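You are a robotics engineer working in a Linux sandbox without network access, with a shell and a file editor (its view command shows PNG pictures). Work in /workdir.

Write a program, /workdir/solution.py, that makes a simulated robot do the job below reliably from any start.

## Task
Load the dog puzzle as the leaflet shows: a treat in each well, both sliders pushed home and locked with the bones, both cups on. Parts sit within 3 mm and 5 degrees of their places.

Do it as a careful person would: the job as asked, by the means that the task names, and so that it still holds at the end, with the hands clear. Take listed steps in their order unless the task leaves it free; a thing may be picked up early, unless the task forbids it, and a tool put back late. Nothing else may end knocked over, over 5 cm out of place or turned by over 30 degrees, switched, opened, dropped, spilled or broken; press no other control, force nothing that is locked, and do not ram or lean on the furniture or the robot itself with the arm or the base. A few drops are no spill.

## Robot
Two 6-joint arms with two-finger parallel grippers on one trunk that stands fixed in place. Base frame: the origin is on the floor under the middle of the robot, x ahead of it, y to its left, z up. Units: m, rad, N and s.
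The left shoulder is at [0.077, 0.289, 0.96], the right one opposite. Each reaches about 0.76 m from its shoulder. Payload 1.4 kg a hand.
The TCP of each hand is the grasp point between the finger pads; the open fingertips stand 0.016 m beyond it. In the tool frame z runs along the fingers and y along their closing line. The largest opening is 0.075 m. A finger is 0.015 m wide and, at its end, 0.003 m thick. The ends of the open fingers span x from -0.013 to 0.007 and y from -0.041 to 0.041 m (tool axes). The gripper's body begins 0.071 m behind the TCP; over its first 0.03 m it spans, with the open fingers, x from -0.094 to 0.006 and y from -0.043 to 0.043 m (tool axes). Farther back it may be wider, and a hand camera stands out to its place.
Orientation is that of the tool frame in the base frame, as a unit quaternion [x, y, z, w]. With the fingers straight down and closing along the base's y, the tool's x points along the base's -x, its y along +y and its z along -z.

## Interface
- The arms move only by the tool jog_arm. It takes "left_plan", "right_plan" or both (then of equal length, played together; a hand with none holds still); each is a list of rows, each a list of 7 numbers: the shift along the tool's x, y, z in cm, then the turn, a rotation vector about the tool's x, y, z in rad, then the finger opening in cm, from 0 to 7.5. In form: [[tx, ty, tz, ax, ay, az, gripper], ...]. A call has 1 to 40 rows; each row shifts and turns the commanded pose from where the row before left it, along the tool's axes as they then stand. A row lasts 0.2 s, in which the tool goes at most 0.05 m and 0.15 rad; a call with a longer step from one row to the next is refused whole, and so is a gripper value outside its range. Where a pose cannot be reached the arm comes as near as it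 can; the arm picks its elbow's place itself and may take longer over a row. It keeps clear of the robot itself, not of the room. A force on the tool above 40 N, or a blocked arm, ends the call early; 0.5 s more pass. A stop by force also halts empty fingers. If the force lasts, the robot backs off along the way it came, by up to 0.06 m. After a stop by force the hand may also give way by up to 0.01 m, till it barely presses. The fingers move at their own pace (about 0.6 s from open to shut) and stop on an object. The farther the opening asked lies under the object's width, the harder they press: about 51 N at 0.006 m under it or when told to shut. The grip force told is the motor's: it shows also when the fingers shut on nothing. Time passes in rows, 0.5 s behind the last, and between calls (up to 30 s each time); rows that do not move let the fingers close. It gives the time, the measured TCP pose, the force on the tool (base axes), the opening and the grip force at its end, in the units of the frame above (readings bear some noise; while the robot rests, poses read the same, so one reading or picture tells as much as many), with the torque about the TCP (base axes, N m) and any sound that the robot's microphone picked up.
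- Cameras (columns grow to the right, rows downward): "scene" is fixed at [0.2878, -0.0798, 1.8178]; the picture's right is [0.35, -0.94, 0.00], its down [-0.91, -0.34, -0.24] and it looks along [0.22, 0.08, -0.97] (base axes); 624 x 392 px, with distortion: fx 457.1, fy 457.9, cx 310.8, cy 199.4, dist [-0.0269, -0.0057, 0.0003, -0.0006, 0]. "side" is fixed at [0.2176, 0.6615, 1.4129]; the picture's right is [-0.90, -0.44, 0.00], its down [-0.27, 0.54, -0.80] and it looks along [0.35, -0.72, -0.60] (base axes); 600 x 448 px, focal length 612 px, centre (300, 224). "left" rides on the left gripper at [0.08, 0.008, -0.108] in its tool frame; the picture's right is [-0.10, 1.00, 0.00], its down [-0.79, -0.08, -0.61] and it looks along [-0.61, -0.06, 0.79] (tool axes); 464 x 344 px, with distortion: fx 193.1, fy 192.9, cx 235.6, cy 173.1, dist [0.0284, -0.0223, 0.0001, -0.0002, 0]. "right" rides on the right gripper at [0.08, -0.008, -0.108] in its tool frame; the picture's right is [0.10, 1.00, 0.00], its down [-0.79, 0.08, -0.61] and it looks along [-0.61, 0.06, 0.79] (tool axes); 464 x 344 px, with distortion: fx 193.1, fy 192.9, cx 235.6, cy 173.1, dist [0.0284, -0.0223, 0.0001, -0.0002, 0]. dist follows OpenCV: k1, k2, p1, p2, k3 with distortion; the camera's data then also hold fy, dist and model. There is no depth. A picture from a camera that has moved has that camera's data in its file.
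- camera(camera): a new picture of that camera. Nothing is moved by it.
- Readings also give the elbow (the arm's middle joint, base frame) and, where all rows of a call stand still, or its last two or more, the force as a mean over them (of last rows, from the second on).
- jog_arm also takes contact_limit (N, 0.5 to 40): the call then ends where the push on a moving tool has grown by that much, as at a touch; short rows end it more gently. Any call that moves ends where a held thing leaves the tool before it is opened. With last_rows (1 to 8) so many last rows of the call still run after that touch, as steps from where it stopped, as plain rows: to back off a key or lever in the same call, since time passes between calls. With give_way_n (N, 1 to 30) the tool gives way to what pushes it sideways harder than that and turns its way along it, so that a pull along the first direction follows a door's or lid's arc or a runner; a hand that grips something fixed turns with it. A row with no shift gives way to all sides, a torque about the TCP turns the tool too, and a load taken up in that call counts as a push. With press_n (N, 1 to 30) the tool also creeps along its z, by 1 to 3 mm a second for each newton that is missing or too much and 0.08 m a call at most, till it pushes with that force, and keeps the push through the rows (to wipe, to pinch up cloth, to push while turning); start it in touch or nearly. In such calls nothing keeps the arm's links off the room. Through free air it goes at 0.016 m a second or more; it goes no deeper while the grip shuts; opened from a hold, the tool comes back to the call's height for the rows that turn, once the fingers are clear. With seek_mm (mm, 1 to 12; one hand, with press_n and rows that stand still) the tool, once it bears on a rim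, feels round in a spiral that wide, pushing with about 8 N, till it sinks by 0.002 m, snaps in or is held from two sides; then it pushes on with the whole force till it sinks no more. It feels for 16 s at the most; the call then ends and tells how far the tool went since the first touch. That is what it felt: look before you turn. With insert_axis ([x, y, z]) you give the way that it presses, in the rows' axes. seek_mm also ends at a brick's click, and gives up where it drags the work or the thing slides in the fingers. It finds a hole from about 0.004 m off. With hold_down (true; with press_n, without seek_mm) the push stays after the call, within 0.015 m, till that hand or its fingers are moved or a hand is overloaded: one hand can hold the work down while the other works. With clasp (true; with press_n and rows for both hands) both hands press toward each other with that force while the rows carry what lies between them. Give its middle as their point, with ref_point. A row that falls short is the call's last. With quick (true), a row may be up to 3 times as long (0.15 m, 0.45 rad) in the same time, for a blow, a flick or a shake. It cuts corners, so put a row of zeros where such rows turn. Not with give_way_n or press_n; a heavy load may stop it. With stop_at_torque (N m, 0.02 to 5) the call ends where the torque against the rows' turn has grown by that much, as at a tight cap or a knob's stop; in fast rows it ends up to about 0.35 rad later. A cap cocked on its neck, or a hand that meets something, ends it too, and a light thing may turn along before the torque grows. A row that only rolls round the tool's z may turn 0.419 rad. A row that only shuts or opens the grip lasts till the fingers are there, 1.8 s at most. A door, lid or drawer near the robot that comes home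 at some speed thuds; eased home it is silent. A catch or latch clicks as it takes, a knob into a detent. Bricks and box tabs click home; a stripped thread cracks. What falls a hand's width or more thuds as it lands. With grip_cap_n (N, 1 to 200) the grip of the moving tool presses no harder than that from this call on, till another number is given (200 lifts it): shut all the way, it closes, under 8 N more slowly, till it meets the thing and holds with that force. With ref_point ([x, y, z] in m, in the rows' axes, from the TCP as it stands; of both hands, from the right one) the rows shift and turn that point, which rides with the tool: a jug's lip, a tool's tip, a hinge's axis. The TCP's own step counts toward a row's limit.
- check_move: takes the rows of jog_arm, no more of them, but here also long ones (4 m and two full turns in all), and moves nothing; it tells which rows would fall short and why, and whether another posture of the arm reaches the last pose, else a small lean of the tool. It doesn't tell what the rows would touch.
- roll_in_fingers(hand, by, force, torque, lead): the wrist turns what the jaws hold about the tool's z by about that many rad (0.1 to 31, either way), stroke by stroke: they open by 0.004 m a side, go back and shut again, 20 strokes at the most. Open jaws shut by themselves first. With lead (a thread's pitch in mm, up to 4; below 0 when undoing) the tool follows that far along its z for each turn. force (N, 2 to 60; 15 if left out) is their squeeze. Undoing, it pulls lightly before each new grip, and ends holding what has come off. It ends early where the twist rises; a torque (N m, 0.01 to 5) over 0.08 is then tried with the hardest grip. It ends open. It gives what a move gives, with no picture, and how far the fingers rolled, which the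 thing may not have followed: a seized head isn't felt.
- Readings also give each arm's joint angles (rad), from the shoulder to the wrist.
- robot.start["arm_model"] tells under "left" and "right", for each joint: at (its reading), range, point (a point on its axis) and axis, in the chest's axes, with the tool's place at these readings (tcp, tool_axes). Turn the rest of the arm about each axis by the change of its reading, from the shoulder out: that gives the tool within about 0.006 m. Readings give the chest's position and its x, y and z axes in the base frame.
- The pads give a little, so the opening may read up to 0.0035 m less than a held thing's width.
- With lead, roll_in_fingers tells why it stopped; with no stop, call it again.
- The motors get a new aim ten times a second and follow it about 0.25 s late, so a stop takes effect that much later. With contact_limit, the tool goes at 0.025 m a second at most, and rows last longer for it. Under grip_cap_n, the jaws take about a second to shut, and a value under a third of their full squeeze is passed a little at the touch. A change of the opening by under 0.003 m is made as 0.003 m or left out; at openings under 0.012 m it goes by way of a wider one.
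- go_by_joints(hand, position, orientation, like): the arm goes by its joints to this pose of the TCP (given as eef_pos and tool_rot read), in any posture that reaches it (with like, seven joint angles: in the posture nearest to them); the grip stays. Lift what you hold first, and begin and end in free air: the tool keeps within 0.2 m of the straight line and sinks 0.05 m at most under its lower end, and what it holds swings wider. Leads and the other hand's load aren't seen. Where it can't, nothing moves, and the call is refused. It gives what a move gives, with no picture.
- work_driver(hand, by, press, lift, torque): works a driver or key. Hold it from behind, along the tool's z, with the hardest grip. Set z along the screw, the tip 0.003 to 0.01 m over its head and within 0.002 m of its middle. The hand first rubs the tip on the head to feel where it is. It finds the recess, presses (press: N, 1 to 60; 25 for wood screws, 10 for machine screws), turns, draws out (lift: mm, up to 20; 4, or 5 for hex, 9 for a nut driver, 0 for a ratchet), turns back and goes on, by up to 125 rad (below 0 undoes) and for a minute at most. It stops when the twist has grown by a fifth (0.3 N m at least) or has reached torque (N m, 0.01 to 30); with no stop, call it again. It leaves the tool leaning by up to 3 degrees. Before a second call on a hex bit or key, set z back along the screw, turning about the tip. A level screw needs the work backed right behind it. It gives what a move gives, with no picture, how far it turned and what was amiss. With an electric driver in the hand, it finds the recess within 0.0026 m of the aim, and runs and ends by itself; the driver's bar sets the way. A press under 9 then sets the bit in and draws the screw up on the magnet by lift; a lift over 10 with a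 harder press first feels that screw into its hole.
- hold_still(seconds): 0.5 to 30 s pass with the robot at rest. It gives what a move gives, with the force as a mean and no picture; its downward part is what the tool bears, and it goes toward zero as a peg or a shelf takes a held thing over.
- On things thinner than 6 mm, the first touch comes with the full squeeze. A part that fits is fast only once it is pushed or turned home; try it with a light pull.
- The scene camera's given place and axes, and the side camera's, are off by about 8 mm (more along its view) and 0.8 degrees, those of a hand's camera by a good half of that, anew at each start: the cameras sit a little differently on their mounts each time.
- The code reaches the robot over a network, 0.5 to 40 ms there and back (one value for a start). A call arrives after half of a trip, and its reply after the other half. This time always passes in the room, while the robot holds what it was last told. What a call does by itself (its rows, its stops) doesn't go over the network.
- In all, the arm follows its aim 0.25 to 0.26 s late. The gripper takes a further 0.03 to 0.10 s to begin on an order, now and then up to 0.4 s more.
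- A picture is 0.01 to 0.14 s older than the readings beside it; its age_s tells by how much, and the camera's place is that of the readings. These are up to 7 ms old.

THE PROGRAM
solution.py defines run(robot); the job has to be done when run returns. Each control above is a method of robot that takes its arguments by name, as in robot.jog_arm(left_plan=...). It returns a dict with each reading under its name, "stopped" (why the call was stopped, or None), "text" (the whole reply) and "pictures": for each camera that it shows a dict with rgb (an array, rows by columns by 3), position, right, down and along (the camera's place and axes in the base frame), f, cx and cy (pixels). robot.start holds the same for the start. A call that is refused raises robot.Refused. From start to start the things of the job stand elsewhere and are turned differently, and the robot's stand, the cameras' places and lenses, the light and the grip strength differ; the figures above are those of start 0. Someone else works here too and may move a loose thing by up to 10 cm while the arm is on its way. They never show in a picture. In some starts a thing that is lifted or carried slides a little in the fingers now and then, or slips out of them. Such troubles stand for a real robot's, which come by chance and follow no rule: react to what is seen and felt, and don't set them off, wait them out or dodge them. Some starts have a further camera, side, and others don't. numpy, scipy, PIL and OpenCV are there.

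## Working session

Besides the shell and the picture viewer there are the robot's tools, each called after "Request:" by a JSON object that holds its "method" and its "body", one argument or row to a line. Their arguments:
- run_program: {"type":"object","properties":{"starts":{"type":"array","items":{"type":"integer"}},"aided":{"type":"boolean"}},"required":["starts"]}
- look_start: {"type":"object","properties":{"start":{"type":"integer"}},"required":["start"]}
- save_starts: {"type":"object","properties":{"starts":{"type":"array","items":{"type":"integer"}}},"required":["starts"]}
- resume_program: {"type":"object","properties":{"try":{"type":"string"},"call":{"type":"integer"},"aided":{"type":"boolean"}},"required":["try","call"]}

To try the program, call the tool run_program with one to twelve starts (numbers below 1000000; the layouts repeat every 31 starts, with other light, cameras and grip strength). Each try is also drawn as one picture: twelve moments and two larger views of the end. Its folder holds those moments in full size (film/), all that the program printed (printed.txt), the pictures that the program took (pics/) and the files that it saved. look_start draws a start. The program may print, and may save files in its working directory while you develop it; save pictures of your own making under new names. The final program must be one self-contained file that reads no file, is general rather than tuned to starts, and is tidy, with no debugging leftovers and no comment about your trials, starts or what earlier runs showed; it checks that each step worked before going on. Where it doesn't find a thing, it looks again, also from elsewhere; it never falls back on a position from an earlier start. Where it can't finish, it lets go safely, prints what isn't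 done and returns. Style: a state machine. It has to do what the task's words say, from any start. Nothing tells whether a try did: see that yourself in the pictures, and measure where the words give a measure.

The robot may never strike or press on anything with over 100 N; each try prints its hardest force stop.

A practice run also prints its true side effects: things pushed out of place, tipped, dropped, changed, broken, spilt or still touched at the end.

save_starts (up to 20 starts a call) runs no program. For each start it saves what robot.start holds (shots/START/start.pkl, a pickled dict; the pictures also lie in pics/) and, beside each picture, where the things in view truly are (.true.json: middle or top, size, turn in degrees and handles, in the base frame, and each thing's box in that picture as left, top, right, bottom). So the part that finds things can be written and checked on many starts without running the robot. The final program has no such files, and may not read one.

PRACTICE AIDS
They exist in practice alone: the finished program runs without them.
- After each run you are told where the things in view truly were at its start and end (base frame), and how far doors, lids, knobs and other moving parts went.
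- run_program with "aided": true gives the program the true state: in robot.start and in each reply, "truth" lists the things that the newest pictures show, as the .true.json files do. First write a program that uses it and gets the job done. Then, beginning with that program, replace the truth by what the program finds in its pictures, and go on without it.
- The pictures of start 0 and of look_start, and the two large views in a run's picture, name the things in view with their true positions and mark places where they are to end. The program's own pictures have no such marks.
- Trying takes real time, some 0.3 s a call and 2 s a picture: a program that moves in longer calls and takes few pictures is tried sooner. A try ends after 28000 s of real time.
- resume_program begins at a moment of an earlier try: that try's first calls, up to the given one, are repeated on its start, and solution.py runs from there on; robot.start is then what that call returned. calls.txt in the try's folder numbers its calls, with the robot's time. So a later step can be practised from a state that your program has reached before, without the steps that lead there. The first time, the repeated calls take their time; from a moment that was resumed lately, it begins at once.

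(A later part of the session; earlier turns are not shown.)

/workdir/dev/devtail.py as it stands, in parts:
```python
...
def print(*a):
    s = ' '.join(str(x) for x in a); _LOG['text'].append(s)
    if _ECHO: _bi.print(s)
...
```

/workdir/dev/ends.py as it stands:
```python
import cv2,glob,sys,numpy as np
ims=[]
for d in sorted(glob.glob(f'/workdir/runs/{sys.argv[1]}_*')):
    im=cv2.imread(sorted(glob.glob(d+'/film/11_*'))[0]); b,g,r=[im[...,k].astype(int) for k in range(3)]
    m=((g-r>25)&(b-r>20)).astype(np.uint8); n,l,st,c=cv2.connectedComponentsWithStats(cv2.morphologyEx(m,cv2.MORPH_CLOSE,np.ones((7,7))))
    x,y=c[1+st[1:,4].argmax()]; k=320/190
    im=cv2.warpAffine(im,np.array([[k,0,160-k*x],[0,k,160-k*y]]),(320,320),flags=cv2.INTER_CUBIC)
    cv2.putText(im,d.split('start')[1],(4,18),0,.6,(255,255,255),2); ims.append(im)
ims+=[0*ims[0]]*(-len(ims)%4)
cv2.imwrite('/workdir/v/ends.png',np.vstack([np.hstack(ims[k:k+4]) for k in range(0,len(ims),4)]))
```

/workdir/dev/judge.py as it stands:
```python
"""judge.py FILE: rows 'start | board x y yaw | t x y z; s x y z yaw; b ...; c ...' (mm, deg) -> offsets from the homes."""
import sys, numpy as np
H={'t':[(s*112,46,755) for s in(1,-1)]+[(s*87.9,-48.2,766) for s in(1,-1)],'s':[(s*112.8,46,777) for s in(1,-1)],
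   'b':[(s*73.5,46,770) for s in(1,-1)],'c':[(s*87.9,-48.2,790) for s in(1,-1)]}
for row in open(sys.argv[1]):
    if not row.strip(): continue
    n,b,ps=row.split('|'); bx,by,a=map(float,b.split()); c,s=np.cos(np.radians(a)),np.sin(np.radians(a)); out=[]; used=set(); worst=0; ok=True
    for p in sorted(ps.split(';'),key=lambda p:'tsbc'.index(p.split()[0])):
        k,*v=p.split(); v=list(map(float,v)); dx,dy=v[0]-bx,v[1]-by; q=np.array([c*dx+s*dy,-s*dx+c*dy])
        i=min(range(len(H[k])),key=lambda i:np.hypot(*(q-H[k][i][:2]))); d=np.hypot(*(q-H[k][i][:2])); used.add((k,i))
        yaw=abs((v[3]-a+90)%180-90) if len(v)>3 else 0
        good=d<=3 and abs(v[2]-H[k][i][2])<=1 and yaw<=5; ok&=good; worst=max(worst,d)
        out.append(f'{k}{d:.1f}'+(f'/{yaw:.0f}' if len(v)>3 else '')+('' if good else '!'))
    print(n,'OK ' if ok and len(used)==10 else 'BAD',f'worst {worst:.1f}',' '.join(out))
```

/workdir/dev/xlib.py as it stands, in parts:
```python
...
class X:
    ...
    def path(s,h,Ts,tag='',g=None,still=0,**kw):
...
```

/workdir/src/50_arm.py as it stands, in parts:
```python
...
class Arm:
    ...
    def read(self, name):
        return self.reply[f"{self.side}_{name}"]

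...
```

```bash
cd /workdir && cmp solution.py bak/solution_045.py && cat > dev/end045.txt <<'EOF'
1079|490 185 -90|t 442 97 766;t 536 297 755;t 442 273 766;t 536 73 755;s 537 72 777 -90;c 442 272 790;b 536 258 770 90;s 536 298 777 90;c 443 98 790;b 535 112 770 90
1080|494 83 -101|t 519 -36 755;t 430 7 766;t 463 177 766;t 560 185 755;s 519 -37 777 -101;c 431 5 790;b 552 147 770 79;s 560 185 777 -101;c 462 178 790;b 526 2 770 79
1081|490 135 -90|t 535 247 755;t 441 46 766;t 442 222 766;t 535 23 755;s 535 22 777 -90;c 442 222 790;b 536 209 770 -90;s 536 248 777 -90;c 442 48 790;b 536 61 770 -91
1082|432 189 -32|t 480 101 766;t 361 286 755;t 551 168 755;t 332 194 766;s 361 288 777 -32;c 481 102 790;b 395 267 770 -31;s 553 168 777 -32;c 333 195 790;b 519 189 770 -31
1083|490 185 -90|t 537 297 755;t 441 97 766;t 443 271 766;t 535 73 755;s 537 72 777 -90;c 442 273 790;b 536 258 770 90;s 536 298 777 90;c 442 98 790;b 536 111 770 -91
1084|490 85 -90|t 536 -27 755;t 537 197 755;t 441 -3 766;t 443 172 766;s 537 198 777 -90;c 441 172 790;b 536 11 770 90;s 537 -28 777 -90;c 442 -2 790;b 536 158 770 -90
1085|526 186 -93|t 483 275 766;t 474 100 766;t 567 71 755;t 578 295 755;s 565 70 777 -93;c 473 101 790;b 575 256 770 87;s 578 296 777 87;c 482 275 790;b 569 110 770 88
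1086|467 189 -98|t 497 72 755;t 432 282 766;t 528 295 755;t 409 108 766;s 498 71 777 -98;c 408 108 790;b 522 256 770 83;s 528 295 777 82;c 432 283 790;b 502 111 770 -98
1098|543 183 -80|t 480 261 766;t 571 300 755;t 609 80 755;t 511 87 766;s 570 302 777 -80;c 512 88 790;b 576 263 770 100;s 607 79 777 -80;c 482 263 790;b 601 119 770 99
1099|540 135 -90|t 586 23 755;t 492 48 766;t 492 223 766;t 586 247 755;s 585 22 777 -90;c 491 222 790;b 586 208 770 90;s 587 248 777 -90;c 491 48 790;b 586 61 770 -90
1100|470 83 -174|t 363 27 755;t 376 124 766;t 552 140 766;t 586 50 755;s 587 49 777 -174;c 553 140 790;b 401 30 770 6;s 362 26 777 6;c 378 122 790;b 547 45 770 6
1105|484 184 -77|t 417 259 766;t 457 88 766;t 504 305 755;t 555 85 755;s 555 85 777 -77;c 417 259 790;b 512 267 770 103;s 504 305 777 103;c 457 86 790;b 546 123 770 103
EOF
python3 dev/judge.py dev/end045.txt; python3 dev/ends.py 045; ls runs/045_start1080 runs/045_start1080/film; cat runs/045_start1080/printed.txt
```

```text
1079 OK  worst 1.5 t0.2 t0.0 t0.2 t0.0 s1.0/0 s0.2/0 b0.5/0 b1.1/0 c0.9 c1.5
1080 OK  worst 1.6 t1.2 t1.1 t1.6 t1.0 s1.5/0 s0.7/0 b1.3/0 b0.9/0 c1.4 c1.5
1081 OK  worst 1.4 t1.0 t1.4 t0.9 t1.0 s1.0/0 s0.2/0 b0.5/0 b0.5/1 c0.9 c0.9
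1082 OK  worst 1.4 t1.1 t1.4 t0.8 t0.7 s0.4/0 s1.0/0 b1.0/1 b0.3/1 c0.5 c1.1
1083 OK  worst 2.2 t1.0 t0.8 t2.2 t1.0 s1.0/0 s0.2/0 b0.5/0 b0.5/1 c0.2 c0.9
1084 OK  worst 1.5 t0.0 t1.0 t0.8 t1.5 s1.0/0 s1.0/0 b0.5/0 b0.5/0 c1.2 c0.9
1085 OK  worst 1.4 t1.4 t1.0 t1.2 t0.5 s1.4/0 s0.3/0 b1.3/0 b0.9/1 c0.4 c1.4
1086 OK  worst 2.1 t0.3 t0.9 t1.5 t2.1 s1.2/0 s0.7/0 b1.0/1 b1.2/0 c1.2 c0.6
1098 OK  worst 2.5 t0.3 t2.5 t1.4 t1.1 s1.3/0 s1.3/0 b0.6/0 b0.4/1 c1.2 c2.5
1099 OK  worst 1.2 t0.0 t0.9 t0.2 t0.0 s1.0/0 s1.0/0 b0.5/0 b0.5/0 c1.2 c1.2
1100 OK  worst 2.7 t1.5 t2.7 t0.4 t1.1 s0.0/0 s0.8/0 b0.8/0 b0.9/0 c0.6 c0.5
1105 OK  worst 1.6 t0.3 t0.5 t1.6 t1.0 s1.0/0 s0.9/0 b1.1/0 b0.7/0 c0.3 c1.5
runs/045_start1080:
calls.txt
film
film.png
pics
printed.txt
solution.py

runs/045_start1080/film:
00_0s.png
01_60s.png
02_108s.png
03_162s.png
04_268s.png
05_365s.png
06_590s.png
07_772s.png
08_958s.png
09_1123s.png
10_1391s.png
11_1699s.png
search ended early: stopped in row 11 (left hand): the arm was blocked; the commanded pose is now the measured one
search ended early: stopped in row 15 (left hand): the arm was blocked; the commanded pose is now the measured one
search ended early: stopped in row 28 (left hand): the arm was blocked; the commanded pose is now the measured one
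The puzzle is loaded.
```

View /workdir/v/ends.png

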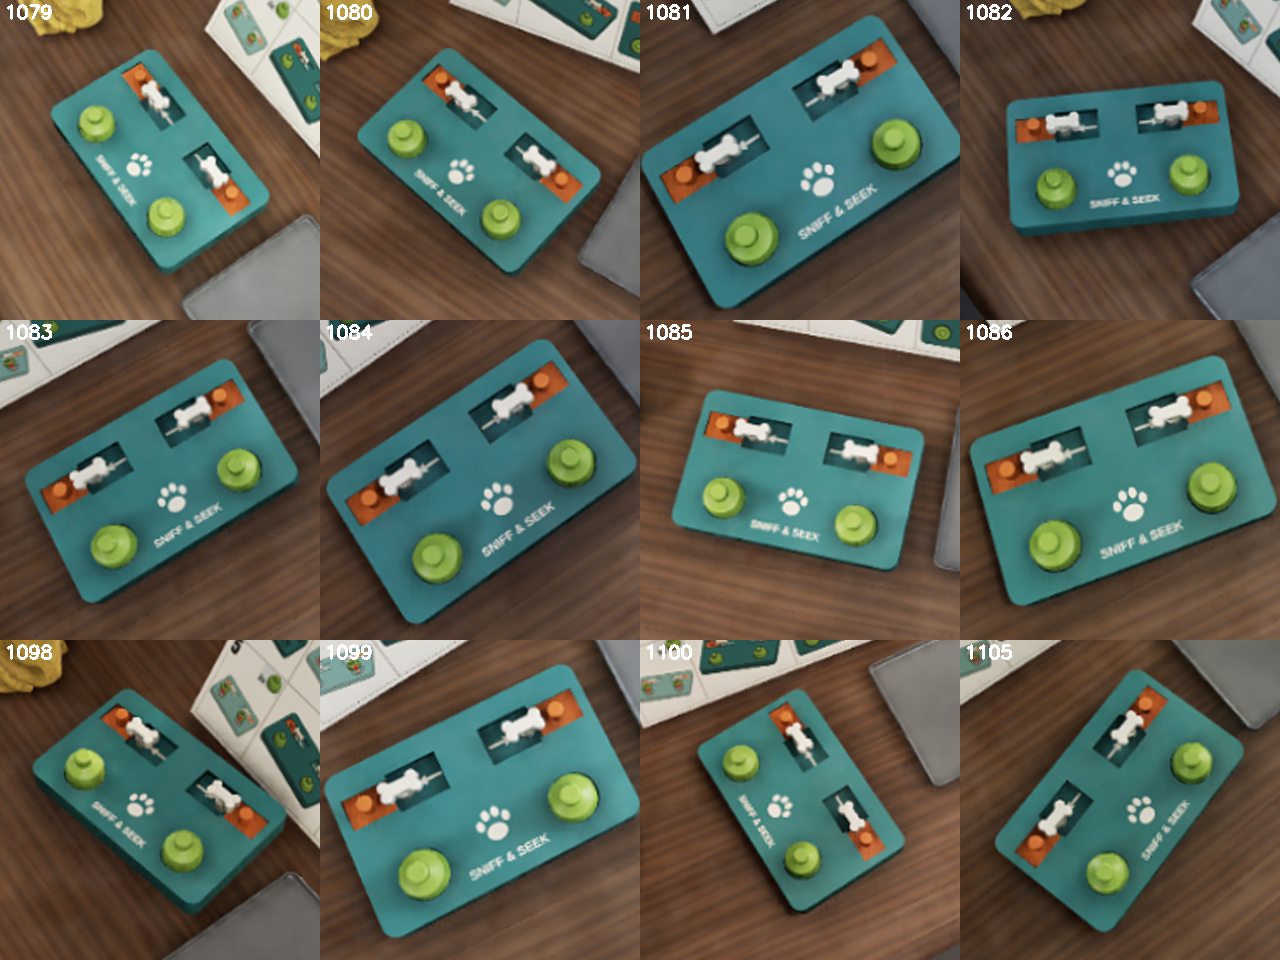

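```bash
cd /workdir && grep -n -i "block" runs/045_start1080/calls.txt | cut -c1-300; head -5 runs/045_start1080/calls.txt | cut -c1-300; wc -l runs/045_start1080/calls.txt; ls runs/045_start1080/pics | wc -l; cat dev/lib.py | head -80
```

```text
1 0.8 s go_by_joints
2 5.5 s jog_arm
3 6.2 s go_by_joints
4 9.4 s jog_arm
5 9.4 s camera
747 runs/045_start1080/calls.txt
418
import glob,pickle,sys,os,time
for _f in sorted(glob.glob('/workdir/src/*.py')): exec(compile(open(_f).read(),_f,'exec'))
np.set_printoptions(linewidth=200,suppress=True,precision=2)
from vis import mont,pics
def shot(i): return pickle.load(open(f'/workdir/shots/{i}/start.pkl','rb'))
def draw(pic,sets,c=None,r=50,s=360):
    if c is None: c=sets[0].mean(0)
    c=np.array(c,float); k=s/(2*r)
    im=cv2.warpAffine(np.asarray(pic.data['rgb']),np.array([[k,0,s/2-k*c[0]],[0,k,s/2-k*c[1]]]),(s,s),flags=cv2.INTER_CUBIC)
    for uv,col in zip(sets,[(255,0,255),(0,0,255),(255,255,0),(255,0,0)]):
        for u in (uv-c)*k+s/2: cv2.circle(im,tuple(np.clip(u*16,-1e5,1e5).astype(int)),14,col,-1,cv2.LINE_AA,4)
    return im
import zlib
_t=open('/workdir/dev/devtail.py').read()
exec(_t[_t.index('def _restore'):_t.index('def _wrap_state')])
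def U(o,h):
    s=-1 if h=='left' else 1; u=np.array(o[h+'_joint angles'])[[0,1,3,4,5,6]]; return np.array([s*u[0],u[1],u[2],u[3],s*(u[4]-np.pi/2),s*u[5]])
class Run:
    def __init__(s,name):
        s.dir=sorted(glob.glob(f'/workdir/runs/{name}*'))[0]; s.L=pickle.load(open(s.dir+'/log.pkl','rb')); s.calls=s.L['calls']; s.fits=s.L['fits']
        idx=[i for i,c in enumerate(s.calls) if c[0]=='camera']
        files=[f for f in sorted(glob.glob(s.dir+'/pics/*.png'),key=lambda f:int(os.path.basename(f).split('_')[0])) if not os.path.basename(f).startswith('000')]
        s.files=dict(zip(idx,files[-len(idx):])); s.idx=idx
    def cam(s,i): return s.calls[i][1]['camera']
    def data(s,i):
        p=dict(s.calls[i][2]['pictures'][s.cam(i)]); p['rgb']=cv2.imread(s.files[i])[...,::-1].copy(); return p
    def job(s,k): return _restore(pickle.loads(zlib.decompress(s.L['states'][k][2])),{})
    def job_after(s,i): return s.job(next((k for k,x in enumerate(s.L['states']) if x[0]>i),len(s.L['states'])-1))
    def reply(s,i): return next(c[2] for c in s.calls[i::-1] if c[0]!='camera')
    def pic(s,i):
        p=Picture(s.data(i)); j=s.job_after(i); c=s.cam(i)
        if c in('left','right'):
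            a=j.arms[c=='right']; a.joints=U(s.reply(i),c); p.camera=a.pose()@a.lens(); p.lens=a.lens()
            F=[f for f in s.fits if f[0]==i and f[1]!='fingers' and f[1]!='board']
            if F: p.camera=F[-1][6]
            p.blockers=[planes_of(x)@a.lens() for x in hand_pieces(s.reply(i)[c+'_opening'])]
        elif j.scene_camera is not None and c=='scene': p.camera=j.scene_camera
        return p
    def show(s,i,kinds=None,c=None,r=None,size=464,last=False):
        p=s.pic(i); K={k.name:k for k in KINDS}; sets=[]
        F=[f for f in s.fits if f[0]==i and f[1] in K and (kinds is None or f[1] in kinds)]
        if last: F=F[-1:]
        for f in F:
            k=K[f[1]]; pts=np.vstack([k.rims[::2,:3],silhouette(p,f[3],k.pieces)[0][::3]]); sets.append((p.project(carry(f[3],pts)),f))
        if r: im=draw(p,[np.vstack([x for x,f in sets])] if sets else [],c if c is not None else sets[-1][0].mean(0) if sets else (235,190),r,size)
        else:
            im=p.data['rgb'].copy()
            for uv,f in sets:
                for u in uv: cv2.circle(im,tuple(np.clip(u*16,-1e5,1e5).astype(int)),8,(255,0,255),-1,cv2.LINE_AA,4)
                cv2.putText(im,f'{f[1][0]}{f[5]:.2f}',tuple(np.clip(uv.max(0),0,999).astype(int)),0,.35,(255,255,0))
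        cv2.putText(im,f'{i}'+(f' {sets[-1][1][4]} {sets[-1][1][5]:.2f}' if r and sets else ''),(3,14),0,.5,(255,255,255),1,cv2.LINE_AA); return im
    def motions(s):
        out=[]; aim={}; base={h:shift(.06,y,.96) for h,y in(('left',.3),('right',-.3))}; q={}
        rd=U
        for i,(n,k,o) in enumerate(s.calls):
            if n=='go_by_joints':
                h=k['hand']; aim[h]=pose(Rotation.from_quat(k['orientation']).as_matrix(),k['position']); q[h]=rd(o,h)
            if n=='jog_arm':
                h='left' if 'left_plan' in k else 'right'
                if h not in aim: continue
                A=[inverse(inv(base[h])@aim[h])]
                for r in k[h+'_plan']: aim[h]=aim[h]@from_twist(np.r_[r[3:6],np.array(r[:3])/100]); A.append(inverse(inv(base[h])@aim[h]))
                out.append((i,h,np.array(A),q[h],rd(o,h),o)); q[h]=rd(o,h)
                if o['stopped'] or 'press_n' in k: del aim[h]
        return out
def setpic(d):
    p=Picture({**d['data'],'rgb':cv2.imread(d['file'])[...,::-1].copy()}); p.camera=d['camera']; p.blockers=d['blockers']; return p
KN={k.name:k for k in KINDS}
def tpose(t): return flat(*t['centre'][:2],t['foot_top_z'][0],t['yaw']*DEG)
```

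View /workdir/runs/045_start1080/film.png

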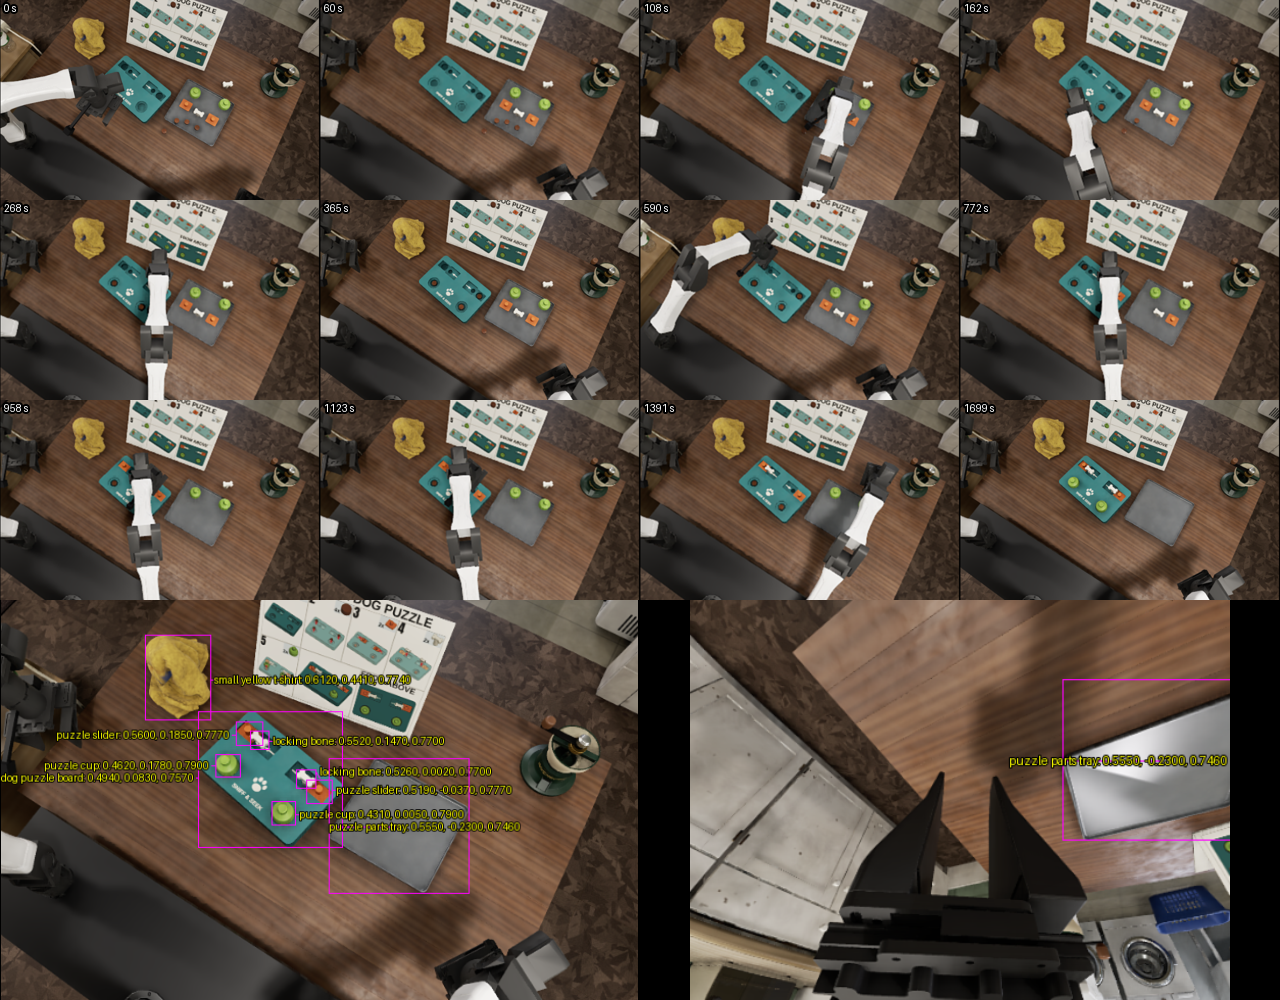

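```bash
cd /workdir && awk '$2>300 && $2<760' runs/045_start1080/calls.txt | awk '{printf "%s:%s:%s ", $1,$2,substr($4,1,3)}'; echo; python3 - <<'EOF'
import glob,json,os
fs=sorted(glob.glob('/workdir/runs/045_start1080/pics/*.json'),key=lambda f:int(os.path.basename(f).split('_')[0]))
print(len(fs)); print(open(fs[10]).read()[:800])
print([os.path.basename(f)[:-5] for f in fs])
EOF
```

```text
138:300.5:jog 139:300.5:cam 140:306.2:jog 141:306.9:go_ 142:311.0:jog 143:311.1:cam 144:317.6:jog 145:318.3:go_ 146:323.9:jog 147:323.9:cam 148:330.4:jog 149:330.5:cam 150:334.3:jog 151:334.4:cam 152:340.5:jog 153:340.5:cam 154:350.5:jog 155:356.6:jog 156:357.3:go_ 157:364.7:jog 158:364.7:cam 159:370.7:jog 160:370.7:cam 161:379.2:jog 162:387.3:jog 163:387.3:cam 164:404.2:jog 165:410.1:jog 166:410.1:cam 167:414.1:jog 168:414.2:cam 169:419.1:jog 170:419.1:cam 171:424.8:jog 172:424.9:cam 173:441.6:jog 174:443.1:hol 175:443.1:cam 176:448.6:jog 177:448.6:cam 178:452.2:jog 179:452.2:cam 180:461.9:jog 181:463.4:hol 182:463.4:cam 183:471.0:jog 184:471.0:cam 185:476.8:jog 186:476.8:cam 187:485.4:jog 188:494.0:jog 189:502.5:jog 190:511.0:jog 191:512.2:jog 192:513.7:hol 193:513.7:cam 194:518.3:jog 195:519.1:jog 196:519.8:jog 197:522.7:jog 198:522.8:cam 199:524.9:jog 200:524.9:cam 201:527.2:jog 202:527.2:cam 203:529.5:jog 204:531.0:jog 205:531.8:jog 206:534.5:jog 207:534.5:cam 208:543.5:jog 209:547.0:jog 210:547.0:cam 211:549.7:jog 212:551.4:jog 213:552.4:jog 214:555.1:jog 215:558.3:jog 216:558.4:cam 217:563.0:jog 218:563.7:jog 219:566.3:jog 220:566.3:cam 221:568.5:jog 222:569.2:jog 223:571.8:jog 224:571.8:cam 225:580.7:jog 226:582.8:jog 227:582.9:cam 228:585.2:jog 229:585.2:cam 230:587.6:jog 231:589.7:jog 232:591.9:jog 233:594.0:jog 234:594.0:cam 235:596.5:jog 236:598.6:jog 237:598.7:cam 238:599.9:jog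 239:602.0:jog 240:610.6:jog 241:613.9:jog 242:613.9:cam 243:622.6:jog 244:631.2:jog 245:634.3:jog 246:635.8:hol 247:635.9:cam 248:641.1:jog 249:643.2:jog 250:644.9:jog 251:646.5:jog 252:648.0:jog 253:649.4:jog 254:650.5:jog 255:653.0:jog 256:658.0:jog 257:658.0:cam 258:667.2:jog 259:675.8:jog 260:683.7:jog 261:689.9:jog 262:689.9:cam 263:694.5:jog 264:696.7:jog 265:696.7:cam 266:698.8:jog 267:700.7:jog 268:700.7:cam 269:702.2:jog 270:702.9:jog 271:705.2:jog 272:705.2:cam 273:709.5:jog 274:709.6:cam 275:711.8:jog 276:711.8:cam 277:713.6:jog 278:715.6:jog 279:717.7:jog 280:719.7:jog 281:719.7:cam 282:721.3:jog 283:723.3:jog 284:727.6:jog 285:729.3:jog 286:729.4:cam 287:730.4:jog 288:732.5:jog 289:735.1:jog 290:736.6:hol 291:736.6:cam 292:738.9:jog 293:740.5:hol 294:740.5:cam 295:745.8:jog 296:747.7:jog 297:749.3:jog 298:754.2:jog 299:756.0:jog 300:757.9:jog 
209
{"position": [0.4156, 0.1282, 1.0235], "right": [0.5314, 0.847, 0.018], "down": [0.4815, -0.3194, 0.8162], "along": [0.697, -0.425, -0.5775], "f": 193.1, "cx": 235.6, "cy": 173.1, "fy": 192.9, "dist": [0.0284, -0.0223, 0.0001, -0.0002, 0], "model": "radial", "age_s": 0.055}
['000_left', '000_scene', '000_side', '000_right', '006_scene', '011_right', '015_right', '019_right', '023_right', '027_right', '034_left', '038_left', '041_left', '045_left', '049_left', '052_scene', '055_right', '058_right', '061_right', '065_right', '069_right', '071_right', '077_right', '080_right', '085_right', '089_right', '092_right', '100_left', '104_left', '108_left', '110_left', '113_left', '117_left', '123_left', '125_left', '137_left', '140_right', '145_right', '147_right', '151_right', '155_right', '157_right', '161_right', '164_scene', '166_left', '168_scene', '172_scene', '176_scene', '178_right', '180_scene', '182_right', '188_scene',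 '190_right', '194_left', '198_right', '200_right', '202_right', '204_right', '208_right', '210_right', '212_right', '215_right', '218_right', '220_right', '228_left', '233_left', '235_left', '237_left', '243_left', '246_left', '253_left', '257_left', '261_left', '264_left', '266_left', '272_left', '275_left', '280_left', '286_left', '297_left', '302_right', '306_right', '309_right', '313_right', '315_right', '317_right', '322_right', '327_right', '333_right', '336_right', '344_right', '347_right', '356_right', '359_right', '362_right', '366_right', '368_right', '377_left', '380_left', '383_left', '387_left', '393_left', '395_left', '400_left', '405_left', '408_left', '418_left', '422_right', '426_right', '430_right', '433_right', '435_right', '438_right', '444_right', '446_right', '449_right', '451_right', '455_right', '460_right', '462_right', '465_right', '467_right', '472_right', '474_right', '480_right', '482_right', '484_right', '490_right', '493_right', '497_right', '500_right', '502_right', '508_right', '513_right', '515_right', '518_right', '520_right', '525_right', '527_right', '530_right', '532_right', '537_right', '540_right', '542_right', '548_right', '552_right', '555_right', '559_right', '562_right', '564_right', '569_right', '574_right', '584_right', '586_right', '589_right', '591_right', '596_right', '601_right', '606_right', '608_right', '611_right', '614_right', '619_right', '621_right', '623_right', '631_left', '635_left', '637_left', '641_left', '647_left', '649_left', '654_left', '659_left', '664_right', '667_right', '672_right', '675_right', '684_left', '688_left', '692_left', '697_left', '699_left', '701_left', '706_left', '711_left', '717_right', '721_right', '725_right', '728_right', '730_right', '735_right', '740_right', '743_right', '747_right',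 '752_right', '755_right', '760_right', '762_right', '770_left', '775_left', '779_left', '781_left', '783_left', '788_left', '792_left', '795_left', '798_left', '800_left', '802_left']
```

```bash
cd /workdir && wc -l src/*.py && cat src/80_job.py
```

```text
   159 src/10_geometry.py
   272 src/20_shapes.py
   156 src/30_picture.py
   154 src/40_finders.py
   311 src/50_arm.py
   272 src/60_world.py
   288 src/70_plan.py
   572 src/80_job.py
  2184 total


# ---------------------------------------------------------------- the job

LOOSE_FIT = [5 * DEG] * 3 + [20 * MM] * 3
SCENE_ERROR = [0.9 * DEG] * 3 + [9 * MM, 9 * MM, 14 * MM]
PARKED = np.array([0.55, 0.0, 1.9, 1.1, 0.0, 0.0])
EMPTY = 8 * MM                  # fingers nearer than this hold nothing
MOST_VISITS = 16                # of one state, with no slot done in between


class State(Enum):
    SURVEY = auto()
    CALIBRATE = auto()
    CHOOSE = auto()
    SEARCH = auto()
    APPROACH = auto()
    GRASP = auto()
    LIFT = auto()
    CARRY = auto()
    SET_DOWN = auto()
    INSERT = auto()
    RELEASE = auto()
    INSPECT = auto()
    PUSH = auto()
    CENTRE = auto()
    REVIEW = auto()
    RECOVER = auto()
    FINISH = auto()
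    DONE = auto()


class Job:
    """The state machine. Each state has a method of its name, which gives the next state."""

    def __init__(self, robot):
        self.robot = robot
        self.troubles = (Trouble, robot.Refused, LinAlgError, QhullError)
        self.belief = Belief()
        self.world = World(self.belief)
        self.arms = [Arm(robot, side, self.belief) for side in ("left", "right")]
        self.arm = None             # the arm that is out over the table
        self.scene_camera = None
        self.calibrated = self.reviewed = self.giving_up = False
        self.searched = False       # whether the last search found nothing
        self.board_seen = False     # in the last picture by a hand
        self.plan = None
        self.held = None            # the pose of the held part in the tool's frame
        self.taken = None           # the same, as it was when the part was taken or had last slid
        self.slot = None            # the slot that is being worked on
        self.target = None          # where the held part goes: on the board if to a slot, else in the base frame
        self.clues = []             # parts that went missing, where they were last
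        self.visits = Counter()

    def run(self, state=State.SURVEY):
        while state is not State.DONE:
            self.visits[state] += 1
            if self.visits[state] > MOST_VISITS:
                state = State.FINISH
            try:
                state = getattr(self, state.name.lower())()
            except self.troubles as trouble:
                print(f"{state.name.lower()} ended early: {trouble}")
                state = State.RECOVER

    # ------------------------------------------------------------ moving

    def hanging(self):
        """Points of the hand and of what it holds, in the tool's frame."""
        return OPEN_HAND if self.held is None else np.vstack([OPEN_HAND, carry(self.held, self.plan.thing.kind.corners)])

    def over(self, goal, extra=0.0):
        """The pose above a goal at which the hand and its load clear everything."""
        return hoisted(self.arm, goal, self.hanging(), self.world.ceiling() + extra)

    def rise(self):
        arm = self.arm
        if carry(arm.pose(), self.hanging())[:, 2].min() < self.world.ceiling():
            arm.move(self.over(arm.pose(), 3 * MM))
        if not arm.aim_known:
            arm.go_by_joints(arm.joints)

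    def travel(self, goal, opening=None):
        self.rise()
        if opening is not None:
            self.arm.opening = opening
        self.arm.follow(high_road(self.arm, goal, self.hanging(), self.world.ceiling()))
        if self.arm.joints[2] < STRETCHED:
            self.arm.rest()

    def park(self):
        if self.arm is not None:
            self.travel(self.arm.pose(joints=PARKED * (-self.arm.mirror, 1, 1, 1, 1, 1)))
        self.arm = None

    def use(self, arm):
        if arm is not self.arm:
            self.park()
        self.arm = arm

    def steer(self, aim, tolerance):
        """Bring the tool to the pose that aim(picture) gives, with a new picture after each move."""
        for _ in range(3):
            goal = aim(self.look())
            if self.arm.is_at(goal, 1.2 * tolerance):
                return
            self.arm.settle(goal, tolerance)

    def begin_stroke(self, starts, ends, costs, press=0.0):
        """Set the shut fingertips at the start of the handiest of some strokes over the board.

        Gives that stroke's end, or None if the board was not where it should be.
        """
        board = self.belief.board()
        costs = [costs + 2 * (arm is not self.arm)
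                 + sum(stance_costs(self.world, arm, board @ tools, SHUT_HAND, self.slot) for tools in (starts, ends))
                 for arm in self.arms]
        if np.min(costs) > 3 * BLOCKED_COST:
            raise Trouble(f"no room for the fingers at the {self.slot.name}")
        index, *which = np.unravel_index(np.argmin(costs), np.shape(costs))
        start, end = starts[tuple(which)], ends[tuple(which)]
        self.use(self.arms[index])
        self.travel(self.over(board @ start), WIDE_OPEN)
        self.look()
        if not self.sees_board() or apart(board, self.belief.board())[0] > 4 * MM:
            return None
        board = self.belief.board()
        self.arm.grip(0, 10)
        self.arm.move(board @ raised(start, 6 * MM))
        self.arm.move(board @ raised(start, -press), pace=0.004, free=False)
        return board @ end

    # ------------------------------------------------------------ looking

    def look(self):
        """A picture by the working hand. Where it shows the board, it puts the belief right."""
        arm, belief = self.arm, self.belief
        picture = arm.look()
        others = self.world.blockers(picture)
        if self.held is not None:
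            others += bodies(self.plan.thing.kind, inv(arm.lens()) @ self.held)

        def predict(state):
            return inv(arm.pose(state) @ arm.lens(state)) @ belief.board(state)

        seen = predict(belief.mean)
        fit = Fit(seen)
        if picture.shows(carry(seen, BOARD_EDGES[:, :3]), others).sum() > 150:
            fit = fit_board(picture, seen, (6, 4, 3, 2, 2), LOOSE_FIT, others)
            if fit.share < 0.7:
                wide = (18, 14, 10, 7, 5, 3, 2, 2)
                fit = max(fit, fit_board(picture, seen, wide, LOOSE_FIT, others),
                          search_board(picture, belief.board()[:2, 3], (0.3, 0.3), wide, LOOSE_FIT, others),
                          key=lambda fit: fit.agree * fit.clarity)
        distance, angle = apart(seen, fit.seen)
        as_expected = distance < 6 * MM and angle < 1.5 * DEG
        self.board_seen = fit.agree > 90 and (fit.share > 0.55 or as_expected and fit.merit > 0.33)
        if self.board_seen:
            noise = inv(fit.information + np.eye(6)) + np.diag(np.square([0.04 * DEG] * 3 + [0.1 * MM] * 3))
            if not belief.update(predict, fit, noise, 40):
                belief.put_board(picture.camera @ fit.seen)
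                belief.loosen(arm.index[WANDER], 0.004)
                belief.update(predict, fit, noise)
        picture.camera, picture.board = arm.pose() @ arm.lens(), belief.board()
        return picture

    def sees_board(self):
        """Whether the last picture showed the board. If not, plans avoid this pose of the tool from now on."""
        if not self.board_seen:
            self.world.snags.append(self.arm.pose())
        return self.board_seen

    def look_at(self, place, distance, slant, earlier=()):
        """A picture of a place from above, or None where no hand gets there."""
        holding = self.held is not None
        found = viewpoint(self.world, [self.arm] if holding else self.arms, self.arm, place, distance, slant, earlier)
        if found is None:
            return None
        self.use(found[0])
        self.travel(found[1], None if holding else WIDE_OPEN)
        return self.look()

    def check_hold(self, picture):
        """See that the part is still in the fingers, and fit it anew, for it may have slid."""
        if self.arm.read("opening") < EMPTY:
            raise Trouble("the fingers are empty")
        lens, kind = self.arm.lens(), self.plan.thing.kind
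        anchor, spins = inv(lens) @ shift(PAD), bool(kind.period)

        def fit_from(slip, *sigma):
            guess = anchor @ from_twist(slip) @ shift(-PAD) @ self.taken
            return fit_part(picture, kind, guess, (5, 3, 2, 2), np.repeat([DEG, MM], 3) * sigma, anchor)

        fit = fit_from(np.zeros(6), 0.3, 0.7, 0.3 + 3 * spins, 0.7, 0.5, 0.5)
        if fit.merit < SURE:
            steps = [step for step in np.diag([0, 0.2, 0.2 * spins, 4 * MM, 0, 4 * MM]) if step.any()]
            slid = best_fit(fit_from(slip, 1, 4, 0.5 + 6 * spins, 2, 0.7, 1.5)
                            for slip in [np.zeros(6)] + [sign * step for sign in (1, -1, 2, -2) for step in steps])
            if slid.merit > fit.merit + 0.15 + 0.5 * apart(fit.seen, slid.seen)[1]:
                fit, self.taken = slid, lens @ slid.seen
        if fit.merit > LIKELY:
            self.held = between(self.taken, lens @ fit.seen, 0.4 if kind.part is TREAT else 1)
        elif fit.merit < FAINT and kind not in FALLEN:
            self.plan.set_back()

    # ------------------------------------------------------------ what is next

    def open_slots(self):
        """The slots that the leaflet's present step still lacks."""
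        todo = [slot for slot in self.world.slots if not slot.done]
        return [slot for slot in todo if slot.kind is todo[0].kind]

    def berths(self, kind, aside=False):
        """Where a part may go next. Going by way of the table costs more each time."""
        world = self.world
        goals = [] if aside else righting_berths(world, kind) if kind in FALLEN else slot_berths(world, self.open_slots())
        return goals + spot_berths(world, self.arms, kind, goals, RELAY_COST * (1 + self.visits[State.SET_DOWN]))

    # ------------------------------------------------------------ the states

    def survey(self):
        """With the hands out of the way, find the board, the tray and the parts in the scene camera's picture."""
        for arm in self.arms:
            if not self.calibrated or arm is self.arm:
                self.arm = arm
                self.park()
        world, picture = self.world, Picture(self.robot.camera(camera="scene")["pictures"]["scene"])
        if self.scene_camera is not None:
            picture.camera = self.scene_camera
        level = [0.2 * DEG, 0.2 * DEG, 5 * DEG, 20 * MM, 20 * MM, 0.2 * MM if self.scene_camera is not None else 10 * MM]
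        fit = search_board(picture, REGION_MIDDLE, REGION_HALF, (6, 4, 3, 2), level)
        if fit.agree < 150:
            return State.SURVEY
        board = picture.camera @ fit.seen
        distance, angle = apart(board, self.belief.board())
        if not self.calibrated:
            self.belief.put_board(board)
            return State.CALIBRATE
        if self.scene_camera is None:
            board = self.belief.board()
            fit = fit_board(picture, fit.seen, (3, 2, 2), SCENE_ERROR, anchor=np.eye(4), prior=inv(picture.told) @ board)
            picture.camera = self.scene_camera = board @ inv(fit.seen)
        elif distance > 4 * MM or angle > 2 * DEG:
            self.belief.put_board(board)
        world.map_table(picture)
        world.take_stock(picture)
        return State.CHOOSE

    def calibrate(self):
        """Each hand looks at the board from several sides, which shows how its readings are off."""
        stances = [(0, 15, 0, 0.15), (70, 5, 8, 0.11), (0, 30, -10, 0.10), (-70, 5, -8, 0.11), (0, 0, 10, 0.09)]
        for arm in reversed(self.arms):
            self.use(arm)
            for roll, tilt, sway, height in stances:
                middle = self.belief.board()[:3, 3]
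                facing = about(2, arm.bearing(middle))
                matrix = facing @ about(1, -tilt * DEG) @ about(0, sway * DEG) @ about(2, roll * DEG) @ DOWNWARD
                views = [pose(matrix, middle + height * UP - 0.03 * matrix[:, 0] - back * facing[:, 0])
                         for back in np.arange(0, 0.5, 0.02)]
                view = next((view for view in views if arm.reaches(view, 0.2) and view[0, 3] < 0.55), None)
                if view is None:
                    continue
                self.travel(view, WIDE_OPEN)
                fingers = fit_fingers(self.look(), inv(arm.lens()), arm.read("opening"))
                if fingers.share > 0.6:
                    self.belief.update(lambda state: inv(arm.lens(state)), fingers,
                                       np.diag(np.square([1, 1, 1, 1.5 * MM, 0.5 * MM, 1.5 * MM])), 40)
        self.calibrated = True
        return State.SURVEY

    def choose(self):
        """Take the next step of the leaflet, with the handiest part, arm and grasp."""
        world, slots = self.world, self.open_slots()
        if not slots:
            return State.FINISH if self.reviewed else State.REVIEW
        if self.giving_up:
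            return State.FINISH
        things = [thing for thing in world.loose if thing.kind.part is slots[0].kind
                  and (thing.score >= CONFIRMED or all(gap_between(snag, thing.pose) > 0.025 for snag in world.snags))]
        for slot, thing in product(slots, things):
            part = inv(self.belief.board()) @ thing.pose
            if slot.part is None and thing.kind is slot.kind and gap_between(part, slot.entry) < 0.01 and slot.seats(part):
                slot.part = part
                world.loose.remove(thing)
        self.slot = next((slot for slot in slots if slot.part is not None), None)
        if self.slot is not None:
            return State.INSPECT
        if not things:
            return State.SEARCH if self.arm is None else State.SURVEY
        things = [thing for thing in things if thing.kind in FALLEN][:1] or things
        berths = self.berths(things[0].kind)
        self.plan = best_plan(world, self.arms, things, berths)
        if self.plan.cost > BLOCKED_COST:
            self.plan = make_way(world, self.arms, self.plan, berths)
        return State.APPROACH if self.plan.cost < 4 * BLOCKED_COST else State.SEARCH

    def search(self):
        """Look for a missing part with the hands' cameras, from where it was last outwards."""
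        world, part = self.world, self.open_slots()[0].kind
        lost = [thing.pose[:2, 3] for thing in self.clues[::-1] if thing.kind.part is part]
        clues = lost + [REGION_MIDDLE if world.tray is None else world.tray[:2, 3]]
        grid = list(product(np.arange(0.28, 0.75, 0.13), np.arange(-0.39, 0.45, 0.13)))

        def seen():
            return sum(thing.kind.part is part and thing.merit > 0 for thing in world.loose)

        known = seen()
        for place in sorted(clues + grid, key=lambda place: norm(np.subtract(clues, place), axis=1).min()):
            place = np.r_[place, TABLE_Z]
            picture = None if map_value(world.clutter, place) > 0.06 else self.look_at(place, 0.14, 0)
            if picture is None:
                continue
            for on_board in (False, True):
                world.scan(picture, place[:2], 0.09, on_board)
            may_lie = self.searched or any(norm(place[:2] - clue) < 0.2 for clue in lost)
            regions = [(place[:2], STRONG)] * may_lie + [(clue, SURE) for clue in lost[:2]]
            for (middle, least), patch in product(regions, sorted(product((-0.06, 0, 0.06), repeat=2), key=norm)):
                if seen() <= known:
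                    world.scan_fallen(picture, part, middle + patch, least)
            if seen() > known:
                self.clues, self.searched = [], False
                return State.CHOOSE
        first, self.searched = not self.searched, True
        return State.SURVEY if first else State.FINISH

    def approach(self):
        """Go over the part and see that it is where and how it was, and what stands round it."""
        world, plan = self.world, self.plan
        self.use(plan.arm)
        expected = Thing(plan.thing.kind, plan.thing.pose)
        hover = self.over(expected.pose @ plan.grasp, 10 * MM)
        world.snags.append(hover)
        self.travel(hover, WIDE_OPEN)
        picture = self.look()
        same = [thing for thing in world.scan(picture, expected.pose[:2, 3], 0.08)
                if thing.kind is expected.kind and gap_between(thing.pose, expected.pose) < 0.03]
        if same:
            world.snags.pop()
        else:
            self.clues.append(expected)
            world.loose = [thing for thing in world.loose if thing is not plan.thing]
        if expected.kind in FALLEN or all(thing.merit < 0.4 for thing in same):
            world.scan_fallen(picture, expected.kind.part, expected.pose[:2, 3])
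        if not same or any(thing not in world.loose for thing in same):
            return State.SURVEY
        self.plan = best_plan(world, self.arms, same, self.berths(expected.kind, plan.aside), 5)
        self.plan.aside = plan.aside
        distance, angle = apart(hover, self.over(self.plan.thing.pose @ self.plan.grasp, 10 * MM))
        if self.plan.cost > 4 * BLOCKED_COST:
            return State.CHOOSE
        return State.GRASP if self.plan.arm is self.arm and distance < 0.025 and angle < 25 * DEG else State.APPROACH

    def grasp(self):
        arm, plan, thing = self.arm, self.plan, self.plan.thing
        hold, goal = HOLDS[thing.kind], thing.pose @ plan.grasp

        def aim(picture):
            if picture.camera[2, 3] < TABLE_Z + TRAY_RIM + 15 * MM:
                return goal         # too low to see over the tray's rim; the fingers' opening will tell
            if not self.world.confirm(picture, thing) or gap_between(goal, thing.pose @ plan.grasp) > 12 * MM:
                raise Trouble(f"the {thing.kind.name} is not between the fingers")
            return thing.pose @ plan.grasp

        self.world.snags.append(goal)
        arm.grip(plan.width + hold.loose)
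        arm.lower(self.over(goal), goal)
        self.steer(aim, 1.5 * MM)
        arm.grip(0, hold.force)
        if not EMPTY < arm.read("opening") < plan.width + hold.spare:
            arm.grip(plan.width + hold.loose)
            raise Trouble(f"the fingers did not close on the {thing.kind.name}")
        self.world.snags.pop()
        self.world.loose.remove(thing)
        self.held = inv(arm.pose()) @ thing.pose
        self.held = self.taken = shift(0, -carry(self.held, carry(plan.grasp, PAD))[1], 0) @ self.held
        return State.LIFT

    def lift(self):
        self.rise()
        self.check_hold(self.look())
        return State.CARRY

    def carry(self):
        """Bring the part over its slot, or over a free spot if it has to be taken anew."""
        world, arm, kind = self.world, self.arm, self.plan.thing.kind
        points, options = hand_points(self.plan.width + HOLDS[kind].release), []
        for berth in self.berths(kind, self.plan.aside):
            frames = berth.frames()
            costs = berth.costs + berth_costs(world, arm, berth, frames @ inv(self.held), points)
            options.append((costs.min(), berth.slot, frames[costs.argmin()]))
        cost, self.slot, frame = min(options, key=lambda option: option[0])
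        if not np.isfinite(cost):
            self.slot, frame = None, world.standing(kind, self.plan.thing.pose)
        board, held = self.belief.board(), self.held
        self.travel(self.over(frame @ inv(held)))
        picture = self.look()
        self.check_hold(picture)
        if apart(held, self.held)[1] > 6 * DEG or self.plan.aside and self.slot is not None:
            return State.CARRY
        if self.slot is None:
            self.target = frame
            picture.blockers += bodies(kind, inv(arm.lens()) @ self.held)
            crowded = any(gap_between(frame, thing.pose) < kind.radius + thing.kind.radius
                          for thing in world.scan(picture, frame[:2, 3], 0.06))
            return State.CARRY if crowded or apart(board, self.belief.board())[0] > 10 * MM else State.SET_DOWN
        self.target = inv(board) @ frame
        if not self.sees_board():
            self.look_at(board[:3, 3], 0.14, 0)
            return State.CARRY
        return State.CARRY if apart(frame, self.belief.board() @ self.target)[0] > 6 * MM else State.INSERT

    def set_down(self):
        """Lower the part till it stands. One that has had a setback may hang lower than it seems to."""
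        goal = self.target @ inv(self.held)
        try:
            self.arm.lower(raised(goal, 8 * MM))
        except Landed:
            if not self.plan.setbacks:
                raise
            goal = raised(self.arm.pose(), 4 * MM)
        self.arm.move(raised(goal, -3 * MM), pace=0.004, free=False)
        return State.RELEASE

    def insert(self):
        """Lower the part into its slot, and see that it went in."""
        arm, slot, tries = self.arm, self.slot, self.visits[State.INSERT] - 1

        def tool(part):
            return self.belief.board() @ part @ inv(self.held)

        def aim(picture):
            self.check_hold(picture)
            if not self.board_seen or norm(arm.miss(tool(steps[0]))) > 15 * MM:
                raise Trouble(f"the slot is not under the {slot.kind.name}")
            return tool(steps[0])

        steps = [self.target]
        if slot.kind is not TREAT:
            closing = unit((self.target @ inv(self.held))[:3, 1] * (1, 1, 0))
            directions = [closing, -closing, np.cross(UP, closing), np.cross(closing, UP)]
            if slot.kind is SLIDER:
                directions = [unit(np.array([-0.45 * np.sign(slot.home[0, 3]), side, 0])) for side in (1, -1)]
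            lean = 0 if slot.kind is BONE and not tries else LEAN
            ways = [way_in(slot, self.target, direction, lean) for direction in directions]
            costs = stance_costs(self.world, arm, tool(np.array(ways)[:, 2]), hand_points(arm.read("opening")))
            order = np.argsort(costs + 3 * (np.arange(len(ways)) > 1))
            steps = ways[order[tries % max(1, (costs < costs.min() + 10).sum())]]
        arm.lower(tool(steps[0]))
        self.steer(aim, (1.0 if slot.kind is TREAT else 1.3) * MM)
        if slot.kind is TREAT:
            return State.RELEASE
        for step in steps[1:]:
            arm.move(tool(step), pace=0.003, free=False)
        self.check_hold(self.look())
        if slot.misfit(inv(self.belief.board()) @ arm.pose() @ self.held, self.target[2, 3]) < 1.5:
            return State.RELEASE
        self.plan.aside |= tries % 3 == 2
        return State.LIFT

    def release(self):
        arm, thing = self.arm, self.plan.thing
        arm.grip(max(arm.read("opening"), self.plan.width) + HOLDS[thing.kind].release)
        thing.pose, self.held = arm.pose() @ self.held, None
        if self.slot is None:
            if thing.kind in FALLEN and tilt_of(thing.pose) > 30 * DEG:
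                thing.kind, thing.pose = thing.kind.becomes, thing.pose @ thing.kind.own @ inv(thing.kind.becomes.own)
            thing.pose = self.world.standing(thing.kind, thing.pose)
            self.world.loose.append(thing)
        else:
            self.slot.part = self.slot.entry
        self.rise()
        return State.CHOOSE

    def inspect(self):
        """See how the part lies in its slot; where in doubt, from other sides too."""
        slot, sightings, eyes = self.slot, [], []
        while len(eyes) < 3:
            place = carry(self.belief.board() @ slot.part, 0.6 * slot.kind.height * UP)
            picture = self.look_at(place, 0.07, 0 if slot.kind is TREAT else 30 * DEG, eyes)
            if picture is None:
                break
            eyes.append(picture.camera[:3, 3])
            merit, part = self.world.find_in_slot(picture, slot)
            if self.board_seen and merit > LIKELY:
                sightings.append((merit + 0.3 * slot.seats(part), part))
                if slot.seats(part) or len(sightings) > 1:
                    break
        if not sightings:
            self.clues.append(Thing(slot.kind, self.belief.board() @ slot.part))
            slot.part = None
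            return State.SEARCH
        slot.part = max(sightings, key=lambda sighting: sighting[0])[1]
        if not slot.seats(slot.part):
            self.world.loose.append(Thing(slot.kind, self.belief.board() @ slot.part))
            slot.part = None
        elif slot.at_home(slot.part, self.visits[State.CENTRE]) or self.visits[State.CENTRE] > 10:
            slot.done = True
            self.visits.clear()
        else:
            return State.PUSH if slot.kind is SLIDER else State.CENTRE
        return State.CHOOSE

    def push(self):
        """Slide the slider home with the fingertips behind its knob, a little harder at each try."""
        slot, tools = self.slot, HOLDS[SLIDER].grasps
        way = unit((slot.home - slot.entry)[:3, 3])
        points = SHUT_HAND @ np.swapaxes(tools[..., :3, :3], -1, -2) + tools[..., None, :3, 3]
        ahead = np.where(points[..., 2] < SLIDER.height + 2 * MM, points @ way, 0).max(-1)
        touching = pose(about(2, 0 * ahead), -(ahead[..., None] + KNOB_RADIUS) * way) @ tools
        start = flat(slot.part[0, 3], *slot.home[1:3, 3]) @ shift(-8 * MM * way)
        end = slot.home @ shift(min(1 + 4 * self.visits[State.PUSH], 16) * MM * way)
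        goal = self.begin_stroke(start @ touching, end @ touching, (ahead / (8 * MM)) ** 2)
        if goal is not None:
            self.arm.move(goal, pace=0.006, free=False)
            self.arm.move(shift(-12 * MM * self.belief.board()[:3, :3] @ way) @ goal, free=False)
            self.rise()
            slot.part = slot.home
        return State.INSPECT

    def centre(self):
        """Draw a treat to the middle of its well with the fingertips on the rear of its top, where it does not tip."""
        slot = self.slot
        way = (slot.home - slot.part)[:3, 3] * (1, 1, 0)
        start = fingertips_at(slot.part[:3, 3] - 3 * MM * unit(way) + TREAT.height * UP)
        if self.begin_stroke(start, shift(way) @ start, 0, 4.5 * MM) is not None:
            trailing = min(0.8 + 0.5 * self.visits[State.CENTRE], 3.5) * MM
            self.arm.drag(self.belief.board()[:3, :3] @ (way + trailing * unit(way)))
            self.rise()
        return State.INSPECT

    def review(self):
        """Have the parts that a passing hand could have moved inspected once more."""
        self.reviewed = True
        for slot in self.world.slots:
            slot.done = slot.kind in (TREAT, SLIDER)
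        return State.CHOOSE

    def recover(self):
        if self.arm is None:
            return State.SURVEY
        if self.held is not None and self.arm.read("opening") > EMPTY:
            self.world.snags.append(self.arm.pose())
            self.plan.set_back()
            return State.LIFT
        if self.held is None:
            self.rise()
            return State.SURVEY
        self.clues.append(Thing(self.plan.thing.kind, self.arm.pose() @ self.held))
        self.held = None
        return State.SEARCH if self.plan.thing.kind.part is self.open_slots()[0].kind else State.RECOVER

    def finish(self):
        """Put down what is still held, take the hand away and tell how things stand."""
        first, self.giving_up = not self.giving_up, True
        if self.held is not None and first:
            self.plan.aside = True
            self.visits.clear()
            return State.LIFT
        with suppress(*self.troubles):
            if self.held is not None:
                self.target = self.world.standing(self.plan.thing.kind, self.arm.pose() @ self.held)
                self.slot = None
                self.set_down()
                self.release()
            self.park()
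        missing = [slot.name for slot in self.world.slots if not (slot.done and slot.at_home(slot.part))]
        print("Not done: " + ", ".join(missing) if missing else "The puzzle is loaded.")
        return State.DONE


def run(robot):
    Job(robot).run()
```

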